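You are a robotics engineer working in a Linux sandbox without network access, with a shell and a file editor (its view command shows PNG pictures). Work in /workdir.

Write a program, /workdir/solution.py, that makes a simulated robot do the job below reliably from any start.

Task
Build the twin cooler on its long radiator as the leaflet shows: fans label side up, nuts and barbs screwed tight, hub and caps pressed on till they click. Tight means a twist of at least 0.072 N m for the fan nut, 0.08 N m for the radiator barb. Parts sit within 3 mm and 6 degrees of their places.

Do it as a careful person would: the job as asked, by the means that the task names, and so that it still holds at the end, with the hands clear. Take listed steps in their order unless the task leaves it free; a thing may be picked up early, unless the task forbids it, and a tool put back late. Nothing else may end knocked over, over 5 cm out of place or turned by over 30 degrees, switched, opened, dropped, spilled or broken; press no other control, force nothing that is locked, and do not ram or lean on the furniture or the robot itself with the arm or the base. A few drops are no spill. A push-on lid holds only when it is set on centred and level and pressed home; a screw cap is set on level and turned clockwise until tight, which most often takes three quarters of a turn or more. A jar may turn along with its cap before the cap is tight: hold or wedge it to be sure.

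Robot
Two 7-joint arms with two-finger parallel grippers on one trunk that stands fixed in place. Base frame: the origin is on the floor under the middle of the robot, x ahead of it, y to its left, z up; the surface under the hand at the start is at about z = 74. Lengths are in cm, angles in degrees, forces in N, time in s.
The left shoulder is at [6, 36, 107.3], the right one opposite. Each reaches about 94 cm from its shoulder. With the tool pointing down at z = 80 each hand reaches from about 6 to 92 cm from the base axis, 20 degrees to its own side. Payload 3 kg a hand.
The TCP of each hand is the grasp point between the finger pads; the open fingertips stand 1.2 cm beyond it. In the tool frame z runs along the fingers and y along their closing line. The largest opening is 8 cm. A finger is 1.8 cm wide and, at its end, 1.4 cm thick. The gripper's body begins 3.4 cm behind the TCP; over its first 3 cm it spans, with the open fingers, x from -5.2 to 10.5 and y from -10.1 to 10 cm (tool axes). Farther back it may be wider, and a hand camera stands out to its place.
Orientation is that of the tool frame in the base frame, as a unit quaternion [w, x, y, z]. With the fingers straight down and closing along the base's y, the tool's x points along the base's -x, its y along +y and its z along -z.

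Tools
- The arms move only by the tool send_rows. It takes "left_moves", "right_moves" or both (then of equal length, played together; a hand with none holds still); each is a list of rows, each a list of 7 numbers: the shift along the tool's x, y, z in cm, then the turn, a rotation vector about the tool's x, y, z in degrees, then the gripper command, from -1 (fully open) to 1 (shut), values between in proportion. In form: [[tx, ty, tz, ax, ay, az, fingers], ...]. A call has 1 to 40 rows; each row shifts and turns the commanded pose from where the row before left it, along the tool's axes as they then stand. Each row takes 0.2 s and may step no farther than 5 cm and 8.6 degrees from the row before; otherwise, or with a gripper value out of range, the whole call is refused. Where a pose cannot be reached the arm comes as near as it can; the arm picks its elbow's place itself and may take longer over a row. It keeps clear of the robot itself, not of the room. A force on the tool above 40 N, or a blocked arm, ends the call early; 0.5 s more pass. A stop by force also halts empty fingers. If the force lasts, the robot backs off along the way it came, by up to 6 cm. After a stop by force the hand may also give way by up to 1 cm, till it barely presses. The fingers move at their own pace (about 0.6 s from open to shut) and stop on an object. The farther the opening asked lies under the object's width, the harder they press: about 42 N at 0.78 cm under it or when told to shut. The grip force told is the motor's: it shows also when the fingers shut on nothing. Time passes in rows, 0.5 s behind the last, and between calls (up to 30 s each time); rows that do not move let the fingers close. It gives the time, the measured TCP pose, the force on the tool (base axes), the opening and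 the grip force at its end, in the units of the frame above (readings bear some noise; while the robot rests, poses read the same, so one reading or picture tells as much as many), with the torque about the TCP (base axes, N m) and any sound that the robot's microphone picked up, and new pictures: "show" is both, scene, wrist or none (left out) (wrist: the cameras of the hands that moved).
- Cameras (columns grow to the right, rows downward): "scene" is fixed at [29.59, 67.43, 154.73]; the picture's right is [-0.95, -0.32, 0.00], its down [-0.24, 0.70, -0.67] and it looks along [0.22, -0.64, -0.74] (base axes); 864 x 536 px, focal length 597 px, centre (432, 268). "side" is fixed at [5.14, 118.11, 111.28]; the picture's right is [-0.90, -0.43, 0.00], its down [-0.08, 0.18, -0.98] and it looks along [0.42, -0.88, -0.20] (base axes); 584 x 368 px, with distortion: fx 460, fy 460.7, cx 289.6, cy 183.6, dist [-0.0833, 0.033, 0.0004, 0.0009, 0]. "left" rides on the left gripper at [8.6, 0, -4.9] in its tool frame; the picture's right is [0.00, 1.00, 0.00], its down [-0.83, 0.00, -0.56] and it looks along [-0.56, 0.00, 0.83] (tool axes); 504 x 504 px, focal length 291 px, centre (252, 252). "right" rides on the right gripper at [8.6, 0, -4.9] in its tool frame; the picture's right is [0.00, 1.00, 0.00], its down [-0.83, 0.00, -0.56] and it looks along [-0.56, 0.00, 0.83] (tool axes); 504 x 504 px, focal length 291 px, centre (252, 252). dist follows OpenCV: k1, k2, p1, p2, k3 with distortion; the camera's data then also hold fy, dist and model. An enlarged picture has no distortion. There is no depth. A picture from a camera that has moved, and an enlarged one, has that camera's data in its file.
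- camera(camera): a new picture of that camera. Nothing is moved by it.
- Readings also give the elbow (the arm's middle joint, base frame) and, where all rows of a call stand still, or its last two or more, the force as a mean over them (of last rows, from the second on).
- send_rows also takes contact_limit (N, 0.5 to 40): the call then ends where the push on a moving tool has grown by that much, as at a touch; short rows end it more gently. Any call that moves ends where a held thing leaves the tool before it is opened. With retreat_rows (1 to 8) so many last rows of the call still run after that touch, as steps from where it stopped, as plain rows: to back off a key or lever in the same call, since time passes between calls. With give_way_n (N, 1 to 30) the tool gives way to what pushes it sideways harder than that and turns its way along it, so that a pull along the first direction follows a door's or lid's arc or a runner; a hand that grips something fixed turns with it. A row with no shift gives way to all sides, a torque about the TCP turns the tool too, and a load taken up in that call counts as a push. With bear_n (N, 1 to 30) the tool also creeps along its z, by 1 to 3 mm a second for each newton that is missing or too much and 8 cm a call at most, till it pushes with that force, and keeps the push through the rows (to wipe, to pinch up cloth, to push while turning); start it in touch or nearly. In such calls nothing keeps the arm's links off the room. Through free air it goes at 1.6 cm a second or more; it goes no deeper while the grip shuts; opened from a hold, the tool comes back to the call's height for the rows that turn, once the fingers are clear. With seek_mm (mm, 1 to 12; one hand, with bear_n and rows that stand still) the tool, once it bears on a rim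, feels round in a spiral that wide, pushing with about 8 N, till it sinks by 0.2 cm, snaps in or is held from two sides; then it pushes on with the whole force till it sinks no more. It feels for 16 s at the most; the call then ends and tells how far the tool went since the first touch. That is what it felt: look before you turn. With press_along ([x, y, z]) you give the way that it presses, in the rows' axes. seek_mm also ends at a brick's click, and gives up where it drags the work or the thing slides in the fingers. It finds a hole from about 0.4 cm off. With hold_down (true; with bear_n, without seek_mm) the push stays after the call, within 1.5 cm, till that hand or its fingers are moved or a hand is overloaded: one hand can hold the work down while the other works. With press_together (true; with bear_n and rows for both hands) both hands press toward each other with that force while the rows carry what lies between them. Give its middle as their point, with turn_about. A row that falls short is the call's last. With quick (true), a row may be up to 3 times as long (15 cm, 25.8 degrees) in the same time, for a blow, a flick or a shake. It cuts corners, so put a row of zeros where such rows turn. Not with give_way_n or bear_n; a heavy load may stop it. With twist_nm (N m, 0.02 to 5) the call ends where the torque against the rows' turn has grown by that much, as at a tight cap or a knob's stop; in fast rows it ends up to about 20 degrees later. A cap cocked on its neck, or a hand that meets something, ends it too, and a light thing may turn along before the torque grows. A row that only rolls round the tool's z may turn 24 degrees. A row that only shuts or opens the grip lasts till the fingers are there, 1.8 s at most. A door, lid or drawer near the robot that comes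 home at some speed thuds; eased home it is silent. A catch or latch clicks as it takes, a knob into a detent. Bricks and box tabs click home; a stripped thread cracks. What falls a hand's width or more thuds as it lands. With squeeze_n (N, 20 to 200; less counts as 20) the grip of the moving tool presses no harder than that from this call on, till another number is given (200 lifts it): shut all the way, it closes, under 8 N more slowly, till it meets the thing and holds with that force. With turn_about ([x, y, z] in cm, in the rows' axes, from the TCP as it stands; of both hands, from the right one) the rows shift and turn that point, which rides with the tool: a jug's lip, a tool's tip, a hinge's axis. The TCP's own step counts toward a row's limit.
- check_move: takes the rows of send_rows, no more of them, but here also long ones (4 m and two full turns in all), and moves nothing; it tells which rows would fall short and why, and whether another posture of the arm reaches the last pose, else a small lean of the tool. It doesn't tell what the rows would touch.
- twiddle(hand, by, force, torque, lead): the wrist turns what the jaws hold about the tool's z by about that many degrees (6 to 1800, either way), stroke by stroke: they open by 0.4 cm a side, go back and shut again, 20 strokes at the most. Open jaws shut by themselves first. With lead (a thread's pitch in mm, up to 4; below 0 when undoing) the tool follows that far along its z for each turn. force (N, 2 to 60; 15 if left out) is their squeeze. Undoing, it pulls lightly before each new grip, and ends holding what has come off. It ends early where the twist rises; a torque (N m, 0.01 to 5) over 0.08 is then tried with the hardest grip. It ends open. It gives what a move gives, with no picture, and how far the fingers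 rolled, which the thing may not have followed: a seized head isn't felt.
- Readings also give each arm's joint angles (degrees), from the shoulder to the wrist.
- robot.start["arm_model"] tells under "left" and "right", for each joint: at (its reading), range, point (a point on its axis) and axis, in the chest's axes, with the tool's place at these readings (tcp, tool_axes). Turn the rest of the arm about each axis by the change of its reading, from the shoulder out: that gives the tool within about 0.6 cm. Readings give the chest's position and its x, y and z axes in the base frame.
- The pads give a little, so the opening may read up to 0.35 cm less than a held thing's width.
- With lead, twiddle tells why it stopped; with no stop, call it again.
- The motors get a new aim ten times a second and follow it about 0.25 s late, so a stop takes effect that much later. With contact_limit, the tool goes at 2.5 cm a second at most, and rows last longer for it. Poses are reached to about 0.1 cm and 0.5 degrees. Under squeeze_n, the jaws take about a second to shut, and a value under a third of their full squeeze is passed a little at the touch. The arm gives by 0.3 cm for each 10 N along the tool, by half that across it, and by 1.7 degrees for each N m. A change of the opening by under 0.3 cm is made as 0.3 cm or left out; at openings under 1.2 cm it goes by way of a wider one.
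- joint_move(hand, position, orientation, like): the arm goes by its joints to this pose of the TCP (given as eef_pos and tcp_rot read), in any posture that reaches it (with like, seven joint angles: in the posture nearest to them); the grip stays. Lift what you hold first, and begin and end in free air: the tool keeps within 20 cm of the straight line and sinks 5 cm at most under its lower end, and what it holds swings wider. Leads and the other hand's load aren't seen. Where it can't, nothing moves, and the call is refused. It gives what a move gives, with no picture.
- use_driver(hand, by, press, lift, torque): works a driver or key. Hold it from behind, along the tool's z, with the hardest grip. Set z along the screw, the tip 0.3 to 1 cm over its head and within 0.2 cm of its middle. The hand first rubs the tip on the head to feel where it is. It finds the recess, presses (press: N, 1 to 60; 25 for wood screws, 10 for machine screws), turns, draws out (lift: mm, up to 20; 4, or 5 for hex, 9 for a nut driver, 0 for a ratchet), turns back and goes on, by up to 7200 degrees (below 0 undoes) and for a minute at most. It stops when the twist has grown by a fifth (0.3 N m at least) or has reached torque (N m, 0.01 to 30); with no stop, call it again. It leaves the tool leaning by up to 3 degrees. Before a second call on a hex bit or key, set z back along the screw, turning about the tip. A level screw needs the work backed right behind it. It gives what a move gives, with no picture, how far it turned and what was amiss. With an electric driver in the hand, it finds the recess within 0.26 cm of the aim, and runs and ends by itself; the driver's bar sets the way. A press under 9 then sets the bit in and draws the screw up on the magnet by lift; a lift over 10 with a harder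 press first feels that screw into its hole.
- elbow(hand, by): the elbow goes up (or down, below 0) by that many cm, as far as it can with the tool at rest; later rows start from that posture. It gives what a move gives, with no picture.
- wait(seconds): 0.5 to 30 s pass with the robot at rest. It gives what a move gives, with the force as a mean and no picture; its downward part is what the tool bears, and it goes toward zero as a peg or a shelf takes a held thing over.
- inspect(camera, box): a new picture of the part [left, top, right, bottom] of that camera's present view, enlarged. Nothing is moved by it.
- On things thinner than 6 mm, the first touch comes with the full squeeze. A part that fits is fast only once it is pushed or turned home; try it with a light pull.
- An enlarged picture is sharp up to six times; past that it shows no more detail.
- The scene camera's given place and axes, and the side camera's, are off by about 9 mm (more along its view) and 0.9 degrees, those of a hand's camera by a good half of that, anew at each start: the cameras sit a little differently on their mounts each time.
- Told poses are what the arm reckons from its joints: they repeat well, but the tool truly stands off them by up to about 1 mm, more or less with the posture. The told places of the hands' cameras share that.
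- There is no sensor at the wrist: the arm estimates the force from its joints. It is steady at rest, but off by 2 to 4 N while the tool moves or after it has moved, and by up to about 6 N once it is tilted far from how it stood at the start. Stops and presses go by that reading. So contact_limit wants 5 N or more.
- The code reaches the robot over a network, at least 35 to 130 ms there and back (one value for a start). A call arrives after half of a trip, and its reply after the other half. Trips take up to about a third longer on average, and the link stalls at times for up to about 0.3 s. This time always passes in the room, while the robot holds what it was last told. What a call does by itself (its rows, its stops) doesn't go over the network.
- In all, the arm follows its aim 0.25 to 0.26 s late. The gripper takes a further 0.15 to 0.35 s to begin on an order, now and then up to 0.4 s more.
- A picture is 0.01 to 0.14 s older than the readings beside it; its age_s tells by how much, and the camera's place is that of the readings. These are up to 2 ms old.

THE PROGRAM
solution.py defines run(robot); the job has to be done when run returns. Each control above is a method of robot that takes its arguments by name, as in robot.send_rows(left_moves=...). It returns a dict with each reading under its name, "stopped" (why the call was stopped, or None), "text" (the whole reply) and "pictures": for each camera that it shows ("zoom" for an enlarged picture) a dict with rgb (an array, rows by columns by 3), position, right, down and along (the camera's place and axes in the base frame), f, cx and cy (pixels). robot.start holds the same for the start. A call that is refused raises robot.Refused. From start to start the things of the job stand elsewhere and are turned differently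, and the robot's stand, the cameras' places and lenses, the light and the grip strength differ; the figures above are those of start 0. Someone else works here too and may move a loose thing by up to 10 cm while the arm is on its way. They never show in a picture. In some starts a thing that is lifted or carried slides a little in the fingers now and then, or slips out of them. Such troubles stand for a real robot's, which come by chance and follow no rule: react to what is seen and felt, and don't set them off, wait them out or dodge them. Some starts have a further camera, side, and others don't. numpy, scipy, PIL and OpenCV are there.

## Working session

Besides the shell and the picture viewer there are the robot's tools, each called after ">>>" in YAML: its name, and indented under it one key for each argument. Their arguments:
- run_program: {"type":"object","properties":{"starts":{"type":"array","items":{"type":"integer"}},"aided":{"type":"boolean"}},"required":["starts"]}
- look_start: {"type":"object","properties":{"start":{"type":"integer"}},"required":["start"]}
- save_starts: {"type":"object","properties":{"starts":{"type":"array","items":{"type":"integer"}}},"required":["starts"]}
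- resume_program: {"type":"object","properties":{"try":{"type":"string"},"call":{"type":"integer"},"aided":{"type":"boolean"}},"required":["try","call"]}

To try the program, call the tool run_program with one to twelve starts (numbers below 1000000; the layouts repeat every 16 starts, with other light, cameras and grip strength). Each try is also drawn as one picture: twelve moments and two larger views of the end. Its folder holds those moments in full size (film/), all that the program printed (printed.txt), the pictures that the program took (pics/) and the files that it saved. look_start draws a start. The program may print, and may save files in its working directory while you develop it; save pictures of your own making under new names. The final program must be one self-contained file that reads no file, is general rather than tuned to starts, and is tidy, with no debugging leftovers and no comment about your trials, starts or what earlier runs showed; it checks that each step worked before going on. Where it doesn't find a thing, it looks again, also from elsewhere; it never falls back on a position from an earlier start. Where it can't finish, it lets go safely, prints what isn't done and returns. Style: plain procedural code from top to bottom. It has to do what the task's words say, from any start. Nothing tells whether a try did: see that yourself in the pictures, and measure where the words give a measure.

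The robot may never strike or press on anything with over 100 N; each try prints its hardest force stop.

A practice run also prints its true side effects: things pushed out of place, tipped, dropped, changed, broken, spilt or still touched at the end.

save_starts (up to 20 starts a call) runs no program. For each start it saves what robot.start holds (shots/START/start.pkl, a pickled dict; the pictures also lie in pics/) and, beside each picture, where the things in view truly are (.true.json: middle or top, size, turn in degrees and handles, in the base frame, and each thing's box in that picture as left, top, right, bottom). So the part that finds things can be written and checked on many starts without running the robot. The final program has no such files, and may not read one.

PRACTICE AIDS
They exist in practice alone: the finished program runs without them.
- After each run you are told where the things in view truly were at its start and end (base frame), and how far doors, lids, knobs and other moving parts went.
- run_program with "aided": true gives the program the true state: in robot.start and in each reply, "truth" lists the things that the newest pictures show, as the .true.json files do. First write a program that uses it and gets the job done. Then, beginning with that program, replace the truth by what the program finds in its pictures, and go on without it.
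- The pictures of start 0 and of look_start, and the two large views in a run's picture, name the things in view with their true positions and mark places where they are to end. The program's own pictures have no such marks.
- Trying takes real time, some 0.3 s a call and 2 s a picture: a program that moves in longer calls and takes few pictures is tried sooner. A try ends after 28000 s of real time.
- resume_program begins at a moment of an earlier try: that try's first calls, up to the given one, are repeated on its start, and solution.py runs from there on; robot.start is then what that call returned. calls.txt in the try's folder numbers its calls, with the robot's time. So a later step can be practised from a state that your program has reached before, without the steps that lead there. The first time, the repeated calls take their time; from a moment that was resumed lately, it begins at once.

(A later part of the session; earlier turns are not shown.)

```bash
cd /workdir && cat src/d_parts.py src/e_room.py
```

```text
# ---------------------------------------------------------------- the parts, each with its origin under its middle

HOLES = [(x, y) for x in (-5.25, 5.25) for y in (-5.25, 5.25)]
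OUTER_STUDS = [(x, y) for x in (-11.25, 11.25) for y in (-5.25, 5.25)]
INNER_STUDS = [(x, y) for x in (-0.75, 0.75) for y in (-5.25, 5.25)]
PORTS = [(14.4, y) for y in (-2.6, 2.6)]
PINS = [(-13.5, y) for y in (-2.7, 2.7)]
STUD_TOP, PORT_TOP, PIN_TOP = 7.33, 3.67, 3.8
DIAGONALS = (45, 135, 225, 315)
FAN_RINGS = ((5.685, 2.5, 1), (1.995, 2.45, -1), (1.487, 2.545, 1), (1.117, 2.545, -1), (0.92, 2.545, 1))


def radiator_shape(body=1, tubes=False):
    solids = [block(xs, (-6, 6), (0.04, 3), 0.39, sign=body) for xs in ((12.2, 15.8), (-14.6, -12.2))]
    solids += [block((-12.2, 12.2), ys, (0, 2.98), 0.05, sign=body) for ys in ((4.7, 6), (-6, -4.7))]
    solids += [block((-12.2, 12.2), (-5, 5), (0.3, 2.6), sign=None)]
    for paint, at in enumerate(OUTER_STUDS + INNER_STUDS, 1):
        solids += [barrel([(0.175, 3), (0.175, 6.5)], at, 16, paint=paint),
                   barrel([(0.2, 6.5), (0.2, 7.23), (0.1, STUD_TOP)], at, 16, paint=paint)]
    solids += [barrel([(1.03, 3), (1.03, PORT_TOP)], at, paint=9) for at in PORTS]
    solids += [barrel([(0.175, 3), (0.175, 3.65), (0.09, PIN_TOP)], at, 16, paint=10) for at in PINS]
    sides = [(0.09 + 0.94 * tube + 0.104 * side, side) for tube in range(-4, 5) for side in (-1, 1) if tubes]
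    return shape(solids, [line_mark((-11.8, y, 2.81), (11.8, y, 2.81), (0, side, 0), -1) for y, side in sides])


def plate(height):
    return solid(np.vstack([hoop(0.73, z, np.sign(at) * 5.215) for at in HOLES for z in (0, height)]))


def spoke(angle, inner, outer, z, aside=0.0, sign=0):
    across = heading(angle + 90) * (1 if aside >= 0 else -1)
    return line_mark(*[heading(angle) * radius + across * abs(aside) + UP * z for radius in (inner, outer)], across, sign)


def shroud_shape():
    return shape([plate(1.0)], [ring_mark(0.25, 1.0, at, 1) for at in HOLES] + [ring_mark(5.7, 1.0)])


def fan_shape():
    return shape([plate(2.5)], [ring_mark(0.21, 2.5, at, 1) for at in HOLES]
                 + [ring_mark(radius, z, sign=sign) for radius, z, sign in FAN_RINGS]
                 + [spoke(angle, 2.3, 5.3, 2.49, aside, -1) for angle in DIAGONALS for aside in (-0.2, 0.2)])


def guard_shape():
    marks = [side for radius in (2.2, 3.055, 3.91, 4.765, 5.615) for side in wire(ring_mark(radius, 0.4), 0.082)]
    marks += [side for angle in DIAGONALS for side in wire(spoke(angle, 1.5, 6.7, 0.21), 0.07)]
    return shape([barrel([(1.39, 0.2), (1.39, 1.35), (1.25, 1.5)], sign=1)]
                 + [barrel([(0.57, 0), (0.57, 0.15)], at, paint=1) for at in HOLES],
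                 marks + [ring_mark(0.26, 0.15, at) for at in HOLES])


def barb_shape():
    return shape([barrel([(0.65, 0), (0.65, 0.45)], paint=1),
                  barrel([(0.95, 0.45), (1.0, 0.5), (1.0, 1.48), (0.95, 1.53)], paint=2),
                  barrel([(0.6, 1.53), (0.6, 1.95)], paint=3),
                  barrel([(0.675, 1.95), (0.6, 2.35)], paint=3),
                  barrel([(0.675, 2.35), (0.56, 2.85)], paint=3)], [ring_mark(0.45, 2.85, sign=1)])


def hub_shape():
    return shape([block((-0.79, 0.79), (-2.19, 2.19), (0, 1.98), 0.1, sign=-1)]
                 + [barrel([(0.59, 0), (0.59, 0.38)], (0, y), sign=-1) for y in (-2.7, 2.7)], tone="yellow")


def nut_shape():
    return shape([barrel([(0.59, 0), (0.59, 0.5)], sign=1),
                  barrel([(0.85, 0.5), (0.9, 0.55), (0.9, 1.55), (0.85, 1.6)], sign=1)], [ring_mark(0.27, 1.6, sign=1)])


def cap_shape():
    return shape([barrel([(0.555, 0), (0.595, 0.04), (0.595, 1.3), (0.39, 1.5)], sign=-1)], tone="red")


def part_kind(name, form, count, height, radius, period, more=(), cover=None, **measures):
    """radius: half its width, as it lies on its side. period: the turn after which it looks the same, 0 if round.

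    more: pieces that take up room but hide nothing. cover: the pieces that hide things, if not its own.
    span: its width where it is gripped, and waist: the height of that place. foot: how far above its base the
    finger tips stay when it is fitted, and heel: when it is stood up. face: the height of its holes' upper rims.
    least: the score from which a fit counts as a sighting."""
    bulk = [*form.solids, *more]
    hull = solid(np.vstack([piece.points for piece in bulk]))
    return Record(name=name, form=form, count=count, height=height, radius=radius, period=period, bulk=bulk,
                  hull=hull.points, skin=skin(hull, 1.2), cover=cover or form.solids, **measures)


def shroud_walls():
    """The shroud's ring as twelve convex pieces."""
    walls = []
    for first in range(0, 360, 30):
        rays = np.array([heading(first + turn) for turn in (0, 15, 30)])
        rim = np.vstack([5.65 * rays[::2], 6.0 * rays / np.abs(rays).max(1, keepdims=True)])
        walls.append(solid(np.vstack([rim, rim + UP])))
    return walls


RADIATOR = part_kind("radiator", radiator_shape(), 1, 3.0, 6.0, 360)
TUBED_RADIATOR, FITTINGS = radiator_shape(tubes=True), radiator_shape(body=None)
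BARB = part_kind("barb", barb_shape(), 2, 2.85, 1.0, 0, span=2.0, waist=1.0, foot=0.55, heel=0.35, least=0.25)
HUB = part_kind("hub", hub_shape(), 1, 2.0, 0.8, 180, span=1.6, waist=1.2, foot=0.5, heel=0.55, least=0.4)
SHROUD = part_kind("shroud", shroud_shape(), 2, 1.0, 6.0, 90, cover=shroud_walls(), span=0.25, foot=0.15, face=1.0,
                   least=0.4)
FAN = part_kind("fan", fan_shape(), 2, 2.5, 6.0, 90, span=4.0, foot=1.5, face=2.5, least=0.4)
GUARD = part_kind("guard", guard_shape(), 2, 1.5, 6.0, 90, [barrel([(5.7, 0.3), (5.7, 0.49)])], span=2.8, foot=0.62,
                  face=0.15, least=0.3)
NUT = part_kind("nut", nut_shape(), 4, 1.6, 0.9, 0, span=1.8, waist=1.05, foot=0.6, heel=0.3, least=0.4)
CAP = part_kind("cap", cap_shape(), 4, 1.5, 0.6, 0, span=1.2, waist=0.7, foot=0.58, heel=0.25, least=0.4)

# How each kind shows from high up: its look, the height of that, and the rings round its middle that have it or lack it.
SIGNS = {"fan": ("blue", 1.8, [(2.2, 5.4, 1.5), (6.2, 7, -1)]), "shroud": ("grey", 1.0, [(4.4, 5.2, -1), (5.7, 6.05, 1)]),
         "guard": ("dark", 1.3, [(0, 1.3, 1), (1.8, 3, -1)]), "hub": ("yellow", 1.2, [(0, 1.1, 1), (3.4, 4, -1)]),
         "cap": ("red", 0.7, [(0, 0.6, 1), (1.4, 1.8, -0.5)]), "nut": ("dark", 1.0, [(0, 0.8, 1), (1.5, 2, -1)]),
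         "barb": ("glitter", 1.2, [(0, 1.1, 1.5), (2.2, 2.8, -1)])}

SLOPE = pose(turn=(0, -58, 0))


def leaflet_shape():
    """The leaning board with its ruled lines, and the foot behind it."""
    lines = [((1.6, y, 0), (27.9, y, 0), (0, 1, 0)) for y in (-20.3, 0, 20.3)]
    lines += [((10.3, y, 0), (27.9, y, 0), (0, 1, 0)) for y in (-10.15, 10.15)]
    lines += [((x, -20.3, 0), (x, 20.3, 0), (1, 0, 0)) for x in (1.6, 10.3, 19.1, 27.9)]
    board = carry(SLOPE, corners((0.3, 31.2), (-21, 21), (0,)))
    return shape([solid(np.vstack([board, board * [1, 1, 0]]), sign=None)],
                 [side for line in lines for side in wire(line_mark(*carry(SLOPE, line)), 0.15)])


def strip_shape(cups):
    return shape([block((-14.5, 14.5), (-1.8, 1.8), (0, 0.4), sign=-1)]
                 + [barrel([(0.18, 0.4), (0.18, 0.95)], (x, 0), 8, sign=None) for x in (-9.3, -5.1, -0.9, 3.3)]
                 + [barrel([(1.1, 0.4), (1.1, 1.15)], (x, 0), 16, sign=None) for x in cups], tone="yellow")


LEAFLET = leaflet_shape()
STRIPS = strip_shape(cups=()), strip_shape(cups=(8.0, 12.5))
WALL = block((-40, 90), (-20, -2.2), (0, 90))
UNSEEN = block((50, 120), (-90, 80), (TABLE, TABLE + 28))

PAD_EDGES = (((0.682, 0.1, 1.169), (0.692, 0.88, 1.18), (0, 0, 1)),
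             ((0.867, 0.94, 0.85), (0.875, 0.936, -0.42), (0, 1, 0)),
             ((0.75, 0.798, -0.526), (-0.8, 0.796, -0.528), (0, 1, 0)),
             ((-0.896, 0.1, -0.468), (-0.908, 0.72, -0.479), (-1, 0, 0)))


def pads_shape(view):
    """The dark pads' edges in the tool's axes, from the camera's drawn place."""
    marks = []
    for mirror in np.array([(1, 1, 1), (1, -1, 1)]):
        for *ends, across in PAD_EDGES:
            ends = (np.array(ends) + [0, view.opening / 2, 0]) * mirror - DRAWN_MOUNT[:3, 3]
            marks.append(line_mark(*ends, across * mirror, 1))
    return shape([], marks)


def finger_pieces(width):
    """The pads and fingers in the tool frame."""
    pieces = []
    for side in (-1, 1):
        def section(half, inner, outer, z):
            return corners((-half, half), (side * (width / 2 + inner), side * (width / 2 + outer)), (z,))
        pieces.append(solid(np.vstack([section(0.93, -0.03, 1.45, -0.53), section(0.93, -0.03, 1.45, 1.0),
                                       section(0.75, -0.03, 1.45, 1.22)]), sign=None))
        pieces.append(solid(np.vstack([section(0.95, 0.75, 1.6, -0.5), section(1.1, 1.6, 2.7, -2.3)]), sign=None))
        pieces.append(solid(np.vstack([section(1.1, 1.4, 2.7, -2.3), section(1.15, -0.1, 2.7, -4.0)]), sign=None))
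    return pieces


# ---------------------------------------------------------------- reach and clearance

CELL = 0.2
CRUISE = TABLE + 9.2
GRID_ORIGIN, GRID_SIZE = np.array([-20.0, -110.0]), (750, 1000)


FINGER_POINTS = np.vstack([skin(piece, 0.3) for piece in finger_pieces(0.2)])
BODY_POINTS = np.vstack([skin(piece, 1.0) for piece in (
    solid(np.vstack([corners((-2.0, 2.0), (-10.2, 10.2), (-3.4,)), corners((-2.9, 2.9), (-10.3, 10.3), (-6, -11))])),
    block((-5.2, -2.5), (-4, 4), (-8.2, -4.4)),
    solid([(x, y, z) for x, z in ((9.4, -4.8), (10.7, -6.8), (7.3, -6.2), (8.6, -8.5), (2, -11), (2, -8)) for y in (-2.3, 2.3)]),
    block((-3.5, 3.5), (-9, 9), (-16, -11)),
    barrel([(4.5, -10.7), (5.0, -16), (5.5, -26)], count=16))])
BALL = unit(corners(*[(-1, -0.4, 0.4, 1)] * 3))


def arm_chain(hand, angles):
    """For rows of joint angles: the joints' points and axes, and the tool's rotation and point."""
    model = job.arms[hand].model
    turn, shift, points, axes = Rotation.identity(len(angles)), np.zeros((len(angles), 3)), [], []
    for point, axis, change in zip(model.point, model.axis, np.radians(angles - model.at).T):
        points.append(turn.apply(point) + shift)
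        axes.append(turn.apply(unit(axis)))
        joint = Rotation.from_rotvec(axes[-1] * change[:, None])
        turn, shift = joint * turn, joint.apply(shift - points[-1]) + points[-1]
    return (np.stack(points, 1) + job.chest, np.stack(axes, 1),
            turn * Rotation.from_matrix(model.tool_axes.T), turn.apply(model.tcp) + shift + job.chest)


def middle_yaw(hand, point):
    """The yaw at which the last joint is in the middle of its range."""
    shoulder = job.arms[hand].model.point[0] + job.chest
    return bearing((np.asarray(point)[..., :2] - shoulder[:2]).T) + (-45 if hand == "left" else 45)


def unwound(hand, stance):
    stance = np.array(stance, float)
    middle = middle_yaw(hand, stance)
    stance[..., 3] = middle + wrap(stance[..., 3] - middle)
    return stance


def postures(hand, stances):
    """How awkward the stances are with the elbow up (infinite if out of reach), and the joints' points."""
    model, side = job.arms[hand].model, -1 if hand == "left" else 1
    goals, swing = tool_pose(stances), middle_yaw(hand, stances) - 45 * side
    angles = np.tile([0.0, 10, 0, 110, 0, 60, 0], (len(stances), 1))
    angles[:, 0], angles[:, 6] = side * swing, side * (swing - stances[:, 3])
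    low, high = (model.range + [7, -7]).T
    low[2:4], high[2:4] = (0, 42), (0, 172.5)
    for _ in range(12):
        points, axes, turn, tcp = arm_chain(hand, angles)
        miss = np.hstack([(goals[:, :3, 3] - tcp) / 30, (Rotation.from_matrix(goals[:, :3, :3]) * turn.inv()).as_rotvec()])
        rates = np.concatenate([np.cross(axes, tcp[:, None] - points) / 30, axes], 2) * (high > low)[:, None]
        change = np.linalg.solve(rates @ rates.transpose(0, 2, 1) + 0.003 * np.eye(7), rates @ miss[..., None])[..., 0]
        angles = np.clip(angles + np.clip(np.degrees(change), -30, 30), low, high)
    strain = np.maximum(0, 1 - np.minimum(angles - low, high - angles) / 25)[:, [1, 3, 4, 5, 6]].sum(1)
    strain += np.maximum(0, 1 - np.abs(angles[:, 5]) / 25) + np.abs(angles[:, 4]) / 120
    return np.where(length(miss) < 0.004, strain, np.inf), points


def place_of(part):
    return job.radiator @ part.seat if part.seat is not None else part.frame


def cells(points):
    index = np.round((points[..., :2] - GRID_ORIGIN) / CELL).astype(int)
    return np.clip(index[..., 0], 0, GRID_SIZE[0] - 1), np.clip(index[..., 1], 0, GRID_SIZE[1] - 1)


def pile(heights, piece, frame):
    """Raises a height map to the top of a convex piece."""
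    points = carry(frame, piece.points)
    rows, columns = cells(points)
    mask = np.zeros((np.ptp(rows) + 1, np.ptp(columns) + 1), np.uint8)
    cv2.fillConvexPoly(mask, cv2.convexHull(np.column_stack([columns - columns.min(), rows - rows.min()]).astype(np.int32)), 1)
    index = np.argwhere(mask) + [rows.min(), columns.min()]
    planes = piece.planes @ inverse(frame)
    planes = planes[planes[:, 2] > 0.2]
    tops = -((index * CELL + GRID_ORIGIN) @ planes[:, :2].T + planes[:, 3]) / planes[:, 2]
    heights[tuple(index.T)] = np.maximum(heights[tuple(index.T)], tops.min(1, initial=points[:, 2].max()))


def widened(heights, by):
    size = 2 * round(by / CELL) + 1
    return cv2.dilate(heights, cv2.getStructuringElement(cv2.MORPH_ELLIPSE, (size, size)))


def ground(but=None):
    """The heights of all that is known to stand on the table, as they are and with two margins round them."""
    heights = np.full(GRID_SIZE, TABLE, np.float32)
    things = [(RADIATOR.bulk, job.radiator)] + [(part.kind.bulk, place_of(part)) for part in job.parts if part is not but]
    for pieces, frame in things + job.fixtures:
        for piece in pieces if frame is not None else ():
            pile(heights, piece, frame)
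    return Record(bare=heights, near=widened(heights, 0.2), wide=widened(heights, 0.8))


def headroom(heights, frames, points):
    """For each pose, the least height of its points over a height map."""
    points = points @ frames[:, :3, :3].transpose(0, 2, 1) + frames[:, None, :3, 3]
    return (points[..., 2] - heights[cells(points)]).min(1)


def spread_fingers(width):
    return FINGER_POINTS + np.outer(np.sign(FINGER_POINTS[:, 1]), (0, width / 2 - 0.1, 0))


def strain(hand, stances, width, floor, gap=0.02, load=None):
    """How awkward each stance is; infinite where it is out of reach or the arm would touch something.

    gap: the least height of the fingers, and of the load (points in the tool frame), over what is under them."""
    stances = np.asarray(stances, float)
    costs = np.full(len(stances), np.inf)
    for first in range(0, len(stances), 100):
        frames = tool_pose(stances[first:first + 100])
        free = headroom(floor.wide, frames, BODY_POINTS) > 0.35
        free &= headroom(floor.near, frames, spread_fingers(width)) > gap
        if load is not None:
            free &= headroom(floor.wide, frames, load) > gap
        chosen = first + np.flatnonzero(free)
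        if len(chosen):
            awkward, joints = postures(hand, stances[chosen])
            links = joints[:, 4, None] + np.array([0, 0.25, 0.5, 1])[:, None] * (joints[:, 3] - joints[:, 4])[:, None]
            links = (links[:, :, None] + 7 * BALL).reshape(len(chosen), -1, 3)
            costs[chosen] = np.where((links[..., 2] > floor.wide[cells(links)]).all(1), awkward, np.inf)
    return costs


def load_of(hand):
    part = job.arms[hand].held
    return None if part is None else carry(part.grip, part.kind.skin)


def will_reach(hand, stances):
    arm, way = job.arms[hand], []
    for stance in stances:
        way += between(way[-1] if way else arm.stance, stance, 12, 20)
    text = call("check_move", **{hand + "_moves": rows_through(arm.command, way[:40], arm.fingers)})["text"]
    return "would fall short" not in text


def cruising(hand, stance, height=CRUISE):
    """The stance, raised till the hand and its load are above a height."""
    points = np.vstack([BODY_POINTS, FINGER_POINTS] + ([] if job.arms[hand].held is None else [load_of(hand)]))
    return raised(stance, max(0, height - carry(tool_pose(stance), points)[:, 2].min()))


def routes(hand, goal):
    """Ways from the hand's stance to another, the plainest first. All pass over where the radiator may be."""
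    start = job.arms[hand].stance
    for height in (CRUISE, 88, 94, 104, 110):
        up, over = cruising(hand, start, height), cruising(hand, goal, height)
        for lift in (0, 1.5):
            yield [raised(up, lift), raised(over, lift), goal]
        for x in (50, 38):
            pivot = np.array([x, np.clip((start[1] + goal[1]) / 2, -30, 30), max(height + 3, 88), 0, 0, 0])
            yield [up, pivot + start * [0, 0, 0, 1, 0.5, 0], pivot + goal * [0, 0, 0, 1, 0.5, 0], over, goal]
    yield [raised(start, 2), raised(goal, 2), goal]


def travel(hand, goal, width=None):
    """Takes the hand through free air to a stance, once the other one is out of the way."""
    for other in HANDS:
        if other != hand and not job.arms[other].parked:
            park(other)
    job.arms[hand].parked = False
    go_round(hand, goal, width)


def go_round(hand, goal, width):
    arm, floor = job.arms[hand], ground()
    for route in routes(hand, goal):
        way = [stance for start, end in zip(route, route[1:]) for stance in between(start, end, 1.5, 5)]
        costs = strain(hand, way, max(opening(hand), width or 0), floor, 0.6, load_of(hand))
        if np.isfinite(costs).all() and will_reach(hand, route):
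            glide(hand, *route[:-1], width=width)
            if route[-2][2] > goal[2] + 0.01:
                glide(hand, goal, **({"contact_limit": 12} if cruising(hand, goal)[2] > goal[2] + 0.01 else {}))
            return
    raise Setback(f"there is no free way for the {hand} hand")


def glide(hand, *stances, **options):
    """A move through what should be free air."""
    reply = move(hand, *stances, **options)
    check_hold(hand)
    if not reply["arrived"]:
        job.stale = job.stale or bool(reply["stopped"])
        raise Setback(f"the {hand} hand was stopped on its way")


def check_hold(hand):
    arm = job.arms[hand]
    if arm.held is not None and opening(hand) < max(0.06, arm.held_width - 0.55):
        name, arm.held, job.stale = arm.held.kind.name, None, True
        raise Setback(f"the {name} slipped out")


def park(hand):
    go_round(hand, np.array([26, 44 if hand == "left" else -36, 110, 0, 0, 0.0]), None)
    job.arms[hand].parked = True
```

```bash
cd /workdir && cat src/f_survey.py src/g_look.py
```

```text
# ---------------------------------------------------------------- the survey from high up

PLAN, PLAN_SIZE = flat(15, -85, TABLE), (450, 750)
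STATIONS = {"left": ((46, 24, 34), (76, 24, 18), (58, -2, 28)), "right": ((44, -40, 34), (76, -40, 18), (58, -20, 28))}
QUARTERS = ([0, 0, 270, 270], [234, 0, 504, 270], [0, 170, 270, 440], [234, 170, 504, 440])


def onto(view, image, frame, size, cell=CELL):
    """An image of a view as it lies on the x-y plane of a frame; rows run along y and columns along x."""
    lens = np.array([[view.f, 0, view.centre[0]], [0, view.f, view.centre[1]], [0, 0, 1]])
    mapping = lens @ (inverse(camera_of(view)) @ frame)[:3, [0, 1, 3]] * [cell, cell, 1]
    return cv2.warpPerspective(image, mapping, size, flags=cv2.INTER_LINEAR | cv2.WARP_INVERSE_MAP)


def blot(view, pieces, frame):
    """Marks where some pieces hide the table in a view."""
    free = vars(view).setdefault("free", np.ones(view.rgb.shape[:2], np.float32))
    for piece in pieces:
        pixels, depths = project(view, carry(frame, piece.points))
        if (depths > 1).sum() > 3:
            rim = cv2.convexHull(np.clip(pixels[depths > 1], -20000, 20000).astype(np.int32))
            cv2.fillConvexPoly(free, rim, 0)
            cv2.polylines(free, [rim], True, 0, 5)


def cue(view, name):
    """How much each pixel of a survey picture has of some look, from 0 to 1."""
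    colour = cv2.GaussianBlur(view.rgb.astype(np.float32), (0, 0), 1.0) + 4
    span = int(view.f / 42 * (16 if name in ("black", "blue") else 4.5))
    paper = cv2.blur(cv2.morphologyEx(colour, cv2.MORPH_CLOSE, np.ones((span, span))), (span // 2, span // 2))
    red, green, blue = cv2.split(colour / paper)
    light, dark = (red + green + blue) / 3, 1 - np.maximum(red, blue)
    value = {"black": 5 * (dark - 0.45), "dark": 3 * (dark - 0.3), "grey": 4 * (0.92 - light),
             "red": 3 * (1 - 1.6 * green / red), "blue": 4 * (1 - 1.4 * red / blue),
             "yellow": 7 * (green - blue - 0.24), "wood": 8 * (red - blue - 0.12),
             "glitter": 12 * np.abs(light - cv2.GaussianBlur(light, (0, 0), 3)) - 0.2}
    return np.clip(value[name], 0, 1)


def mosaic(views, images, height):
    """The mean of some images of the views over the plan, taken at a height above the table."""
    total, weight = np.zeros(PLAN_SIZE[::-1], np.float32), 1e-3
    for view, image in zip(views, images):
        frame = pose(UP * height) @ PLAN
        total += onto(view, image * view.free, frame, PLAN_SIZE)
        weight += onto(view, view.free, frame, PLAN_SIZE)
    return total / weight


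def plan_points():
    columns, rows = np.meshgrid(*map(np.arange, PLAN_SIZE))
    return carry(PLAN, np.dstack([columns, rows, 0 * rows]) * CELL)


def on_table(points, margin):
    return (carry(inverse(job.corner), points)[..., :2] > margin).all(-1)


def peaks(response, apart, count, least):
    """The highest spots of a map over the plan, as (value, point) pairs."""
    points, found = plan_points(), []
    response = response * on_table(points, 0.3)
    while len(found) < count and response.max() > least:
        found.append((float(response.max()), points[np.unravel_index(response.argmax(), response.shape)]))
        response[length(points - found[-1][1]) < apart] = 0
    return found


def ring_filter(image, bands):
    """The weighted sum of an image's means over some rings (inner radius, outer radius, weight) round each cell."""
    half = int(bands[-1][1] / CELL) + 1
    radii = np.hypot(*np.mgrid[-half:half + 1, -half:half + 1]) * CELL
    rings = [(radii >= inner) & (radii <= outer) for inner, outer, _ in bands]
    return cv2.filter2D(image, -1, sum(ring * band[2] / ring.sum() for ring, band in zip(rings, bands)))


def best_views(views, points, count=3):
    """The views that show most of some points, the steepest first."""
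    def merit(view):
        seen = sample(np.pad(view.free, 1), project(view, points)[0][None] + 1).mean()
        return seen + 0.3 * unit(camera_of(view)[:3, 3] - points.mean(0))[2] if seen > 0.15 else 0
    return [view for view in sorted(views, key=merit, reverse=True)[:count] if merit(view)]


def fit_from_afar(views, form, guesses, reach, tries=3, count=3):
    """The score and pose of a shape that lies near one of some level poses."""
    views = best_views(views, carry(guesses[0], form.points[::max(1, len(form.points) // 200)]), count)
    if not views:
        return 0.0, guesses[0]
    found = search(views[0], form, guesses, reach, fingers_in(views[0]), 0.08 + length(np.ptp(form.points, axis=0)) / 200)
    return best_of(refine(views, form, frame, [0.5, 0.5, 0.03, 0.05, 0.05, 3], 0.4, fingers_in)[::-1] for _, frame in found[:tries])


def find_corner(views):
    """The pose of the table's front right corner."""
    slopes = []
    for view in views:
        plan, free = (onto(view, image, PLAN, PLAN_SIZE) for image in (toned(view, "light")[0], view.free))
        inside = cv2.erode(free, np.ones((7, 7))) > 0.99
        slopes.append([firmness(step) * inside for step in np.gradient(np.log(cv2.GaussianBlur(plan, (0, 0), 1) + 10))] + [inside])
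    sideways, ahead, seen = np.sum(slopes, 0, dtype=np.float32)
    x, y = job.radiator[:2, 3]
    fits = []
    for yaw in np.arange(-6, 6.1, 0.5):
        turn = flat(x, y, TABLE, yaw)

        def along(slope, points):
            return sample(slope / (seen + 1e-3), carry(inverse(PLAN) @ turn, points)[..., :2] / CELL).mean(1)
        fronts, rights = np.arange(-48, -12, 0.1), np.arange(-70, -32, 0.1)
        front = along(ahead, corners(fronts, range(-35, 45), (0,)).reshape(len(fronts), -1, 3))
        right = along(sideways, corners(range(-20, 30), rights, (0,)).reshape(-1, len(rights), 3).swapaxes(0, 1))
        fits.append((front.max() + 0.5 * right.max(), turn @ flat(fronts[front.argmax()], rights[right.argmax()], 0)))
    trace("corner", best_of(fits)[0], six(best_of(fits)[1]))
    return best_of(fits)[1]


def first_sight_of_radiator(views):
    """The score and pose of the bare radiator, the largest black thing on the table."""
    black = (mosaic(views, [cue(view, "black") for view in views], 2.2) > 0.5).astype(np.uint8)
    black = cv2.morphologyEx(cv2.morphologyEx(black, cv2.MORPH_CLOSE, np.ones((7, 7))), cv2.MORPH_OPEN, np.ones((15, 15)))
    fits = []
    for contour in cv2.findContours(black, cv2.RETR_EXTERNAL, cv2.CHAIN_APPROX_SIMPLE)[0]:
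        middle, sides, angle = cv2.minAreaRect(contour)
        if 8 < min(sides) * CELL < 18 and 22 < max(sides) * CELL < 40:
            rough = flat(*carry(PLAN, np.array([*middle, 0]) * CELL), angle + 90 * (sides[0] < sides[1]))
            near = best_views(views, carry(rough, RADIATOR.form.points), 8)
            for guess in [rough @ flat(0, 0, 0, flip) @ flat(x, 0, 0) for flip in (0, 180) for x in (-2, -1, 0, 1)]:
                frame, score = refine(near, RADIATOR.form, guess, [1, 1, 0.03, 0.05, 0.05, 3], 1.2, fingers_in)
                fits.append((score + agreement(near, FITTINGS, frame, fingers_in), frame))
    trace("radiator fits", np.array([fit[0] for fit in fits]))
    return best_of(fits)


def find_leaflet(views):
    """The pose of the leaflet: the leaning plane behind the radiator on which the views' print agrees."""
    prints = []
    for view in views:
        light = np.log(cv2.GaussianBlur(toned(view, "light")[0], (0, 0), 1.2) + 10)
        prints.append(np.tanh(25 * np.gradient(light, axis=1)) * cv2.erode(view.free, np.ones((11, 11))))
    fits = []
    for yaw in range(-27, 28, 3):
        for back in np.arange(4, 34, 0.6):
            foot = flat(*job.radiator[:3, 3], yaw) @ flat(back, 0, 0)
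            layers = np.array([onto(view, image, foot @ SLOPE @ pose((3, -45, 0)), (50, 180), 0.5)
                               for view, image in zip(views, prints)])
            match = np.convolve((layers.sum(0) ** 2 - (layers ** 2).sum(0)).sum(1), np.ones(79), "same")
            fits.append((match.max(), foot @ flat(0, match.argmax() * 0.5 - 45, 0)))
    foot = best_of(fits)[1]
    fits = [refine(views, LEAFLET, foot @ flat(0, aside, 0), [0.5, 0.5, 0.05, 0.1, 0.1, 1.5], 0.8, fingers_in)[::-1]
            for aside in np.arange(-6, 6.1, 1.0)]
    trace("leaflet", best_of(fits)[0], six(foot), six(best_of(fits)[1]))
    return best_of(fits)[1]


def find_strips(views):
    """The wooden strips, as (shape, pose) pairs."""
    wood = mosaic(views, [cue(view, "wood") for view in views], 0.4) * on_table(plan_points(), 0.5).astype(np.float32)
    response = cv2.blur(wood, (135, 15)) - 0.8 * cv2.blur(wood, (135, 45))
    strips = []
    for _, point in peaks(response, 30, 2, 0.1):
        guesses = [flat(*point, bearing(job.corner[:3, 0]) + yaw) for yaw in range(-4, 5)]
        form = STRIPS[int(point[1] < job.radiator[1, 3])]
        score, frame = fit_from_afar(views, form, guesses, 3, 2, 6)
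        trace("strip", score, six(frame))
        strips.append((form, frame))
    return strips


def find_parts(views, kind, count):
    """Up to count loose parts of a kind."""
    name, height, bands = SIGNS[kind.name]
    vacant = on_table(plan_points(), 0.6) & (ground().near[cells(plan_points())] < TABLE + 0.45)
    response = ring_filter(mosaic(views, [cue(view, name) for view in views], height) * vacant, bands)
    found = []
    for strength, point in peaks(response, 1.6 * kind.radius + 0.4, count + 3, 0.12):
        score, frame = fit_from_afar(views, kind.form, resting(kind, point), 0.6 + kind.radius / 5)
        trace("  cand", kind.name, point[:2], strength, score, lean(frame))
        if score > 0.6 * kind.least and score * strength > 0.25 * kind.least:
            misses = sum(other is kind and length((point - spot)[:2]) < 1.5 for other, spot in job.misses)
            found.append((score * strength * 0.4 ** misses, frame))
    found.sort(key=lambda fit: -fit[0])
    return [Record(kind=kind, frame=frame, seat=None, grip=None, sure=False) for _, frame in found[:count]]


def take_stock(views):
    """Replaces the loose parts by those that the views show."""
    job.parts = [part for part in job.parts if part.seat is not None or any(arm.held is part for arm in job.arms.values())]
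    known = [(RADIATOR.bulk, job.radiator)] + [(part.kind.bulk, place_of(part)) for part in job.parts if part.seat is not None]
    known += [([piece for piece in pieces if piece.sign is None], frame) for pieces, frame in job.fixtures]
    for kind in (FAN, SHROUD, GUARD, HUB, CAP, NUT, BARB):
        for view in views:
            for pieces, frame in known:
                blot(view, pieces, frame)
        missing = kind.count - sum(part.kind is kind for part in job.parts)
        found = find_parts(views, kind, missing) if missing else []
        job.parts += found
        known = [(kind.cover if kind is SHROUD else kind.bulk, part.frame) for part in found]


def size_up_room(views, ahead):
    """Finds the radiator and all that is fixed: the table's corner, the wall beside it, the leaflet and the strips."""
    score, frame = first_sight_of_radiator(views)
    if score < 0.45:
        raise Setback("the radiator was not found")
    job.radiator = frame
    leaflet = find_leaflet(ahead)
    for view in views:
        blot(view, LEAFLET.solids, leaflet)
    job.corner = find_corner(views)
    job.fixtures = [([WALL], job.corner), (LEAFLET.solids, leaflet)] + [(form.solids, frame) for form, frame in find_strips(views)]


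def sweep(first=False):
    """Pictures of the whole table from high up, and the first time some that look ahead."""
    views, ahead = [], []
    for hand in sorted(HANDS, key=lambda hand: job.arms[hand].parked):
        arm = job.arms[hand]
        for x, y, tilt in STATIONS[hand]:
            travel(hand, aimed(hand, np.array([x, y, TABLE]), 42, 0, tilt), 8)
            views += [view_from(hand, call("inspect", camera=hand, box=box)["pictures"]["zoom"]) for box in QUARTERS]
            arm.calibrated = arm.calibrated or calibrate(hand)
        for y in (y + 10, y - 8) if first else ():
            travel(hand, np.array([40, y, 113, 0, -6, 0.0]), 8)
            ahead.append(look(hand))
    for view in views + ahead:
        blot(view, finger_pieces(view.opening), view.tool)
    keep_log(views, ahead)
    return views, ahead


def survey():
    """Looks over the whole table and notes where everything is."""
    first = job.radiator is None
    views, ahead = sweep(first)
    if first:
        size_up_room(views, ahead)
    else:
        find_radiator()
    take_stock(views)
    job.stale = False


# ---------------------------------------------------------------- measuring from near by

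def calibrate(hand):
    """Finds how the hand's camera sits, from the finger pads in its pictures."""
    views = []
    for width, spans in ((8, ((-5, -4), (4, 5))), (1.6, ((-1.6, 1.6),))):
        set_fingers(hand, width)
        views += [] if views else [look(hand)]
        views += [zoom(hand, carry(tool_now(hand), corners((-0.9, 0.9), ys, (-0.6, 1.2))), 1.0) for ys in spans]
    for view in views:
        view.tool = np.eye(4)
    job.arms[hand].mount, at, fits = DRAWN_MOUNT, DRAWN_MOUNT[:3, 3], []
    starts = [pose(at * share) for share in np.arange(0.86, 1.15, 0.02)]
    for _, frame in search(views[0], pads_shape(views[0]), starts, 2.2, grain=0.05, level=False)[:5]:
        for some, reach in ((views[:1], 0.2), (views, 0.15)):
            frame, score = refine(some, pads_shape, frame, [0.5] * 3 + [0.4] * 3, reach, prior=pose(at))
        fits.append((score, frame))
    score, frame = best_of(fits)
    job.arms[hand].mount = pose(at) @ inverse(frame) @ DRAWN_MOUNT
    return score > 0.7


def best_of(fits):
    return max(fits, key=lambda fit: fit[0], default=(0.0, None))


def fingers_in(view):
    return [(finger_pieces(view.opening), view.tool)]


def things_in(view, but=None):
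    """All that may hide something in a view."""
    screens = fingers_in(view) + ([] if but is RADIATOR else [(RADIATOR.form.solids[:5], job.radiator)])
    for part in job.parts:
        frame = view.tool @ part.grip if part is view.held else place_of(part)
        if part is not but and frame is not None and length(frame[:3, 3] - view.tool[:3, 3]) < 40:
            screens.append((part.kind.cover, frame))
    return screens


def resting(kind, point):
    """The ways in which a part can rest with its middle over a point."""
    upright = [flat(*point, yaw) for yaw in np.arange(0, kind.period or 1, 3 if kind.period == 90 else 10)]
    if kind.period == 90:
        return upright
    over = [frame @ pose((0, 0, kind.height), (0, 180, 0)) for frame in upright]
    return upright + over + [flat(*point + UP * kind.radius, yaw) @ pose(turn=(0, 90, 0)) @ pose((0, 0, -kind.height / 2))
                             for yaw in range(0, 360, 10)]


def middle_of(kind, frame):
    return carry(frame, (0, 0, kind.height / 2))


def cheapest(stances, costs):
    return stances[np.argmin(costs)] if np.isfinite(costs).any() else None


def viewpoint(hand, point, distance, avoid=None):
    """A stance from which the camera has a free view of a point, and its cost. avoid: a camera place to keep off."""
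    floor, middle = ground(), middle_yaw(hand, point)
    ways = np.array([(distance * far, middle + yaw, tilt) for far in (1, 1.3, 1.7) for yaw in range(-150, 151, 30)
                     for tilt in (34, 20, 5, -10)])
    stances = np.array([aimed(hand, point, *way) for way in ways])
    eyes = (tool_pose(stances) @ job.arms[hand].mount)[:, :3, 3]
    sight = point + np.linspace(2.5, ways[:, 0], 30)[..., None] * unit(eyes - point)
    costs = strain(hand, stances, 8, floor, 1.5) + 3 * (sight[..., 2] < floor.bare[cells(sight)]).any(0)
    costs += 2 * (ways[:, 0] / distance - 1) + (34 - ways[:, 2]) / 40 + np.abs(ways[:, 1] - job.arms[hand].stance[3]) / 300
    if avoid is not None:
        costs += 4 * np.maximum(0, 1 - length(unit(eyes - point) - unit(avoid - point)) / 0.5)
    return cheapest(stances, costs), costs.min()


def zoom_on(hand, part, margin=1.5):
    return zoom(hand, carry(place_of(part), part.kind.hull), margin)


def rest_level(point):
    """The height of the table, or of a strip, under a point."""
    on_strip = any((np.abs(carry(inverse(frame), point)[:2]) < (14.5, 1.8)).all() for _, frame in job.fixtures[2:])
    return TABLE + 0.4 * on_strip


def set_level(kind, frame):
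    """The pose that a part takes as it settles on what is under it, with the turn and the drop that this takes."""
    axis, middle = frame[:3, 2], middle_of(kind, frame)
    goal = UP * np.sign(axis[2]) if abs(axis[2]) > 0.8 else unit(axis * [1, 1, 0])
    level = pose(middle, Rotation.align_vectors(goal, axis)[0].as_rotvec(degrees=True)) @ pose(-middle) @ frame
    if kind is HUB and abs(axis[2]) <= 0.8:
        level = level @ flat(0, 0, 0, np.degrees(np.arctan(level[2, 1] / level[2, 0])))
    drop = carry(level, kind.hull)[:, 2].min() - rest_level(middle)
    return pose(-UP * drop) @ level, length(turn_of(level @ inverse(frame))), drop


def fit_loose(views, part, frame, reach=0.15):
    """The score and pose of a loose part, taken as level if it nearly is."""
    kind, screens = part.kind, lambda view: things_in(view, part)
    frame, score = refine(views, kind.form, frame, [0.3, 0.3, 0.3, 8, 8, 8], reach, screens)
    level, turn, drop = set_level(kind, frame)
    if turn < (1.5 if kind.period == 90 else 4) and abs(drop) < 0.25:
        frame, score = refine(views, kind.form, level, [0.3, 0.3, 0.02, 0.05, 0.05, 3], 0.1, screens)
    return score, frame


def study(hand, part):
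    """Measures a loose part from near by, a small one from two sides. Returns the views."""
    kind, views = part.kind, []
    middle = middle_of(kind, part.frame)
    for _ in range(1 if kind.period == 90 else 2):
        stance, _ = viewpoint(hand, middle, 21 if kind.period == 90 else 16, camera_of(views[0])[:3, 3] if views else None)
        if stance is None:
            raise Setback(f"the {kind.name} cannot be looked at")
        travel(hand, stance, 8)
        views.append(zoom_on(hand, part, 2.0))
    guesses = resting(kind, np.array([*middle[:2], rest_level(middle)])) + [part.frame]
    guesses = [frame for view in views for _, frame in search(view, kind.form, guesses, 1.8, things_in(view, part), 0.05)[:4]]
    score, frame = best_of(fit_loose(views, part, frame, 0.25) for frame in guesses)
    if kind.period != 90:
        over = frame @ pose((0, 0, kind.height), (0, 180, 0))
        others = [fit_loose(views, part, over @ pose(UP * shift), 0.15) for shift in (-0.8, -0.4, 0, 0.4, 0.8)[::1 if kind is BARB else 2]]
        trace("ends", score, best_of(others)[0])
        score, frame = best_of([(score, frame), *others])
    for view in views:
        trace("study", kind.name, score, frame[:3, 3], lean(frame), view=view, form=kind.form, frame=frame)
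    if score < kind.least:
        lose(part)
    part.frame, part.sure = frame, True
    return views


def lose(part):
    job.misses.append((part.kind, middle_of(part.kind, part.frame)))
    job.stale = True
    raise Setback(f"the {part.kind.name} is not where it was")


def agreement(views, form, frame, screens):
    return refine(views, form, frame, [0.02] * 3 + [0.1] * 3, 0.06, screens)[1]


def feel_grip(hand, play=0.03):
    """Measures how the held part sits in the fingers. play: how far it may have moved, other than by sliding down."""
    part = job.arms[hand].held
    kind, before = part.kind, tool_now(hand) @ part.grip
    views = [look(hand) if kind.period == 90 else zoom(hand, carry(before, kind.hull), 1.0)]
    before, spread = views[0].tool @ part.grip, [play, play, 0.08] + [0.5 if kind.period == 90 else 1] * 3
    slides = [pose(way * far) for way in (-UP, views[0].tool[:3, 2])[:1 + (lean(views[0].tool) < 170)]
              for far in np.arange(0.15, 1.2, 0.15)]
    fits = [refine(views, kind.form, guess @ before, spread, 0.1, fingers_in)[::-1] for guess in [np.eye(4), *slides]]
    score, frame = best_of([(fits[0][0] + 0.03, fits[0][1]), *fits])
    if kind.period == 90:
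        for point in carry(frame, [(*at, kind.face) for at in HOLES]):
            if (np.abs(project(views[0], point)[0] - views[0].centre) < views[0].centre + 10).all():
                views.append(zoom(hand, [point], 1.6))
        frame, score = refine(views, kind.form, frame, spread, 0.12, fingers_in)
    part.grip = inverse(views[0].tool) @ frame
    trace("grip", kind.name, score, six(inverse(views[0].tool) @ frame @ inverse(before) @ views[0].tool), lean(frame), view=views[0], form=kind.form, frame=frame)
    return score


def levelled(frame):
    return flat(*frame[:2, 3], TABLE, bearing(frame[:3, 0]))


def measure_radiator(hand, seat, zooms=4):
    """Refits the radiator from where the hand stands, best round a seat. Tells whether it was there."""
    def screens(view):
        return things_in(view, RADIATOR)

    views = [look(hand)]
    frame, _ = refine(views, RADIATOR.form, levelled(job.radiator), [0.15, 0.15, 0.03, 0.05, 0.05, 0.5], 0.4, screens)
    seen = outline(views[0], FITTINGS, frame, screens(views[0]), 2).points
    for at in sorted(OUTER_STUDS + INNER_STUDS + PORTS + PINS, key=lambda at: length(at - seat[:2, 3])):
        near = length(carry(inverse(frame), seen)[:, :2] - at) < 1.1
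        if near.sum() > 2 and len(views) <= zooms:
            views.append(zoom(hand, seen[near], 0.8))
    frame, _ = refine(views, TUBED_RADIATOR, frame, [0.2, 0.2, 0.03, 0.05, 0.05, 0.5], 0.2, screens, levelled(frame))
    score = agreement(views[1:], FITTINGS, frame, screens)
    trace("radiator", len(views), score, six(inverse(job.radiator) @ frame), frame[2, 3], view=views[min(1, len(views) - 1)], form=TUBED_RADIATOR, frame=frame, but=RADIATOR)
    if score > 0.25:
        job.radiator = frame
    return score > 0.25


def assembly():
    """The shape of the radiator with the fans that are on it."""
    fans = [part.seat for part in job.parts if part.kind is FAN and part.seat is not None]
    return shape(RADIATOR.form.solids + [solid(carry(seat, FAN.hull), paint=11) for seat in fans],
                 [ring_mark(radius, seat[2, 3] + z, seat[:2, 3], sign) for seat in fans for radius, z, sign in FAN_RINGS[:3]])


def find_radiator():
    """Finds the radiator from above with an empty hand, wherever it has been moved."""
    form, middle = assembly(), carry(job.radiator, (0, 0, 3))
    free = [hand for hand in HANDS if job.arms[hand].held is None]
    hand, views, fits = min(free, key=lambda hand: viewpoint(hand, middle, 36)[1] + job.arms[hand].parked), [], []
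    for _ in range(3):
        stance, _ = viewpoint(hand, middle, 36, camera_of(views[-1])[:3, 3] if views else None)
        if stance is None:
            break
        travel(hand, stance, 8)
        views.append(look(hand))
        guesses = [levelled(job.radiator) @ flat(0, 0, 0, turn) for turn in range(-45, 46, 3)]
        for _, rough in [(0, levelled(job.radiator))] + search(views[-1], form, guesses, 12, fingers_in(views[-1]), 0.45)[:5]:
            guesses = [rough @ flat(0, 0, 0, turn) for turn in (-4, -2, 0, 2, 4)]
            frame = search(views[-1], form, guesses, 2.5, fingers_in(views[-1]), 0.2)[0][1]
            fits.append(refine(views, form, frame, [0.5, 0.5, 0.03, 0.05, 0.05, 2], 0.5, fingers_in)[::-1])
        score, frame = best_of(fits)
        trace("refind", np.array([fit[0] for fit in fits]), six(inverse(job.radiator) @ frame), view=views[-1], form=form, frame=frame)
        if score > 0.4:
            job.stale = job.stale or length(frame[:3, 3] - job.radiator[:3, 3]) > 1.5
            job.radiator = frame
            return
    raise Setback("the radiator was not found")
```

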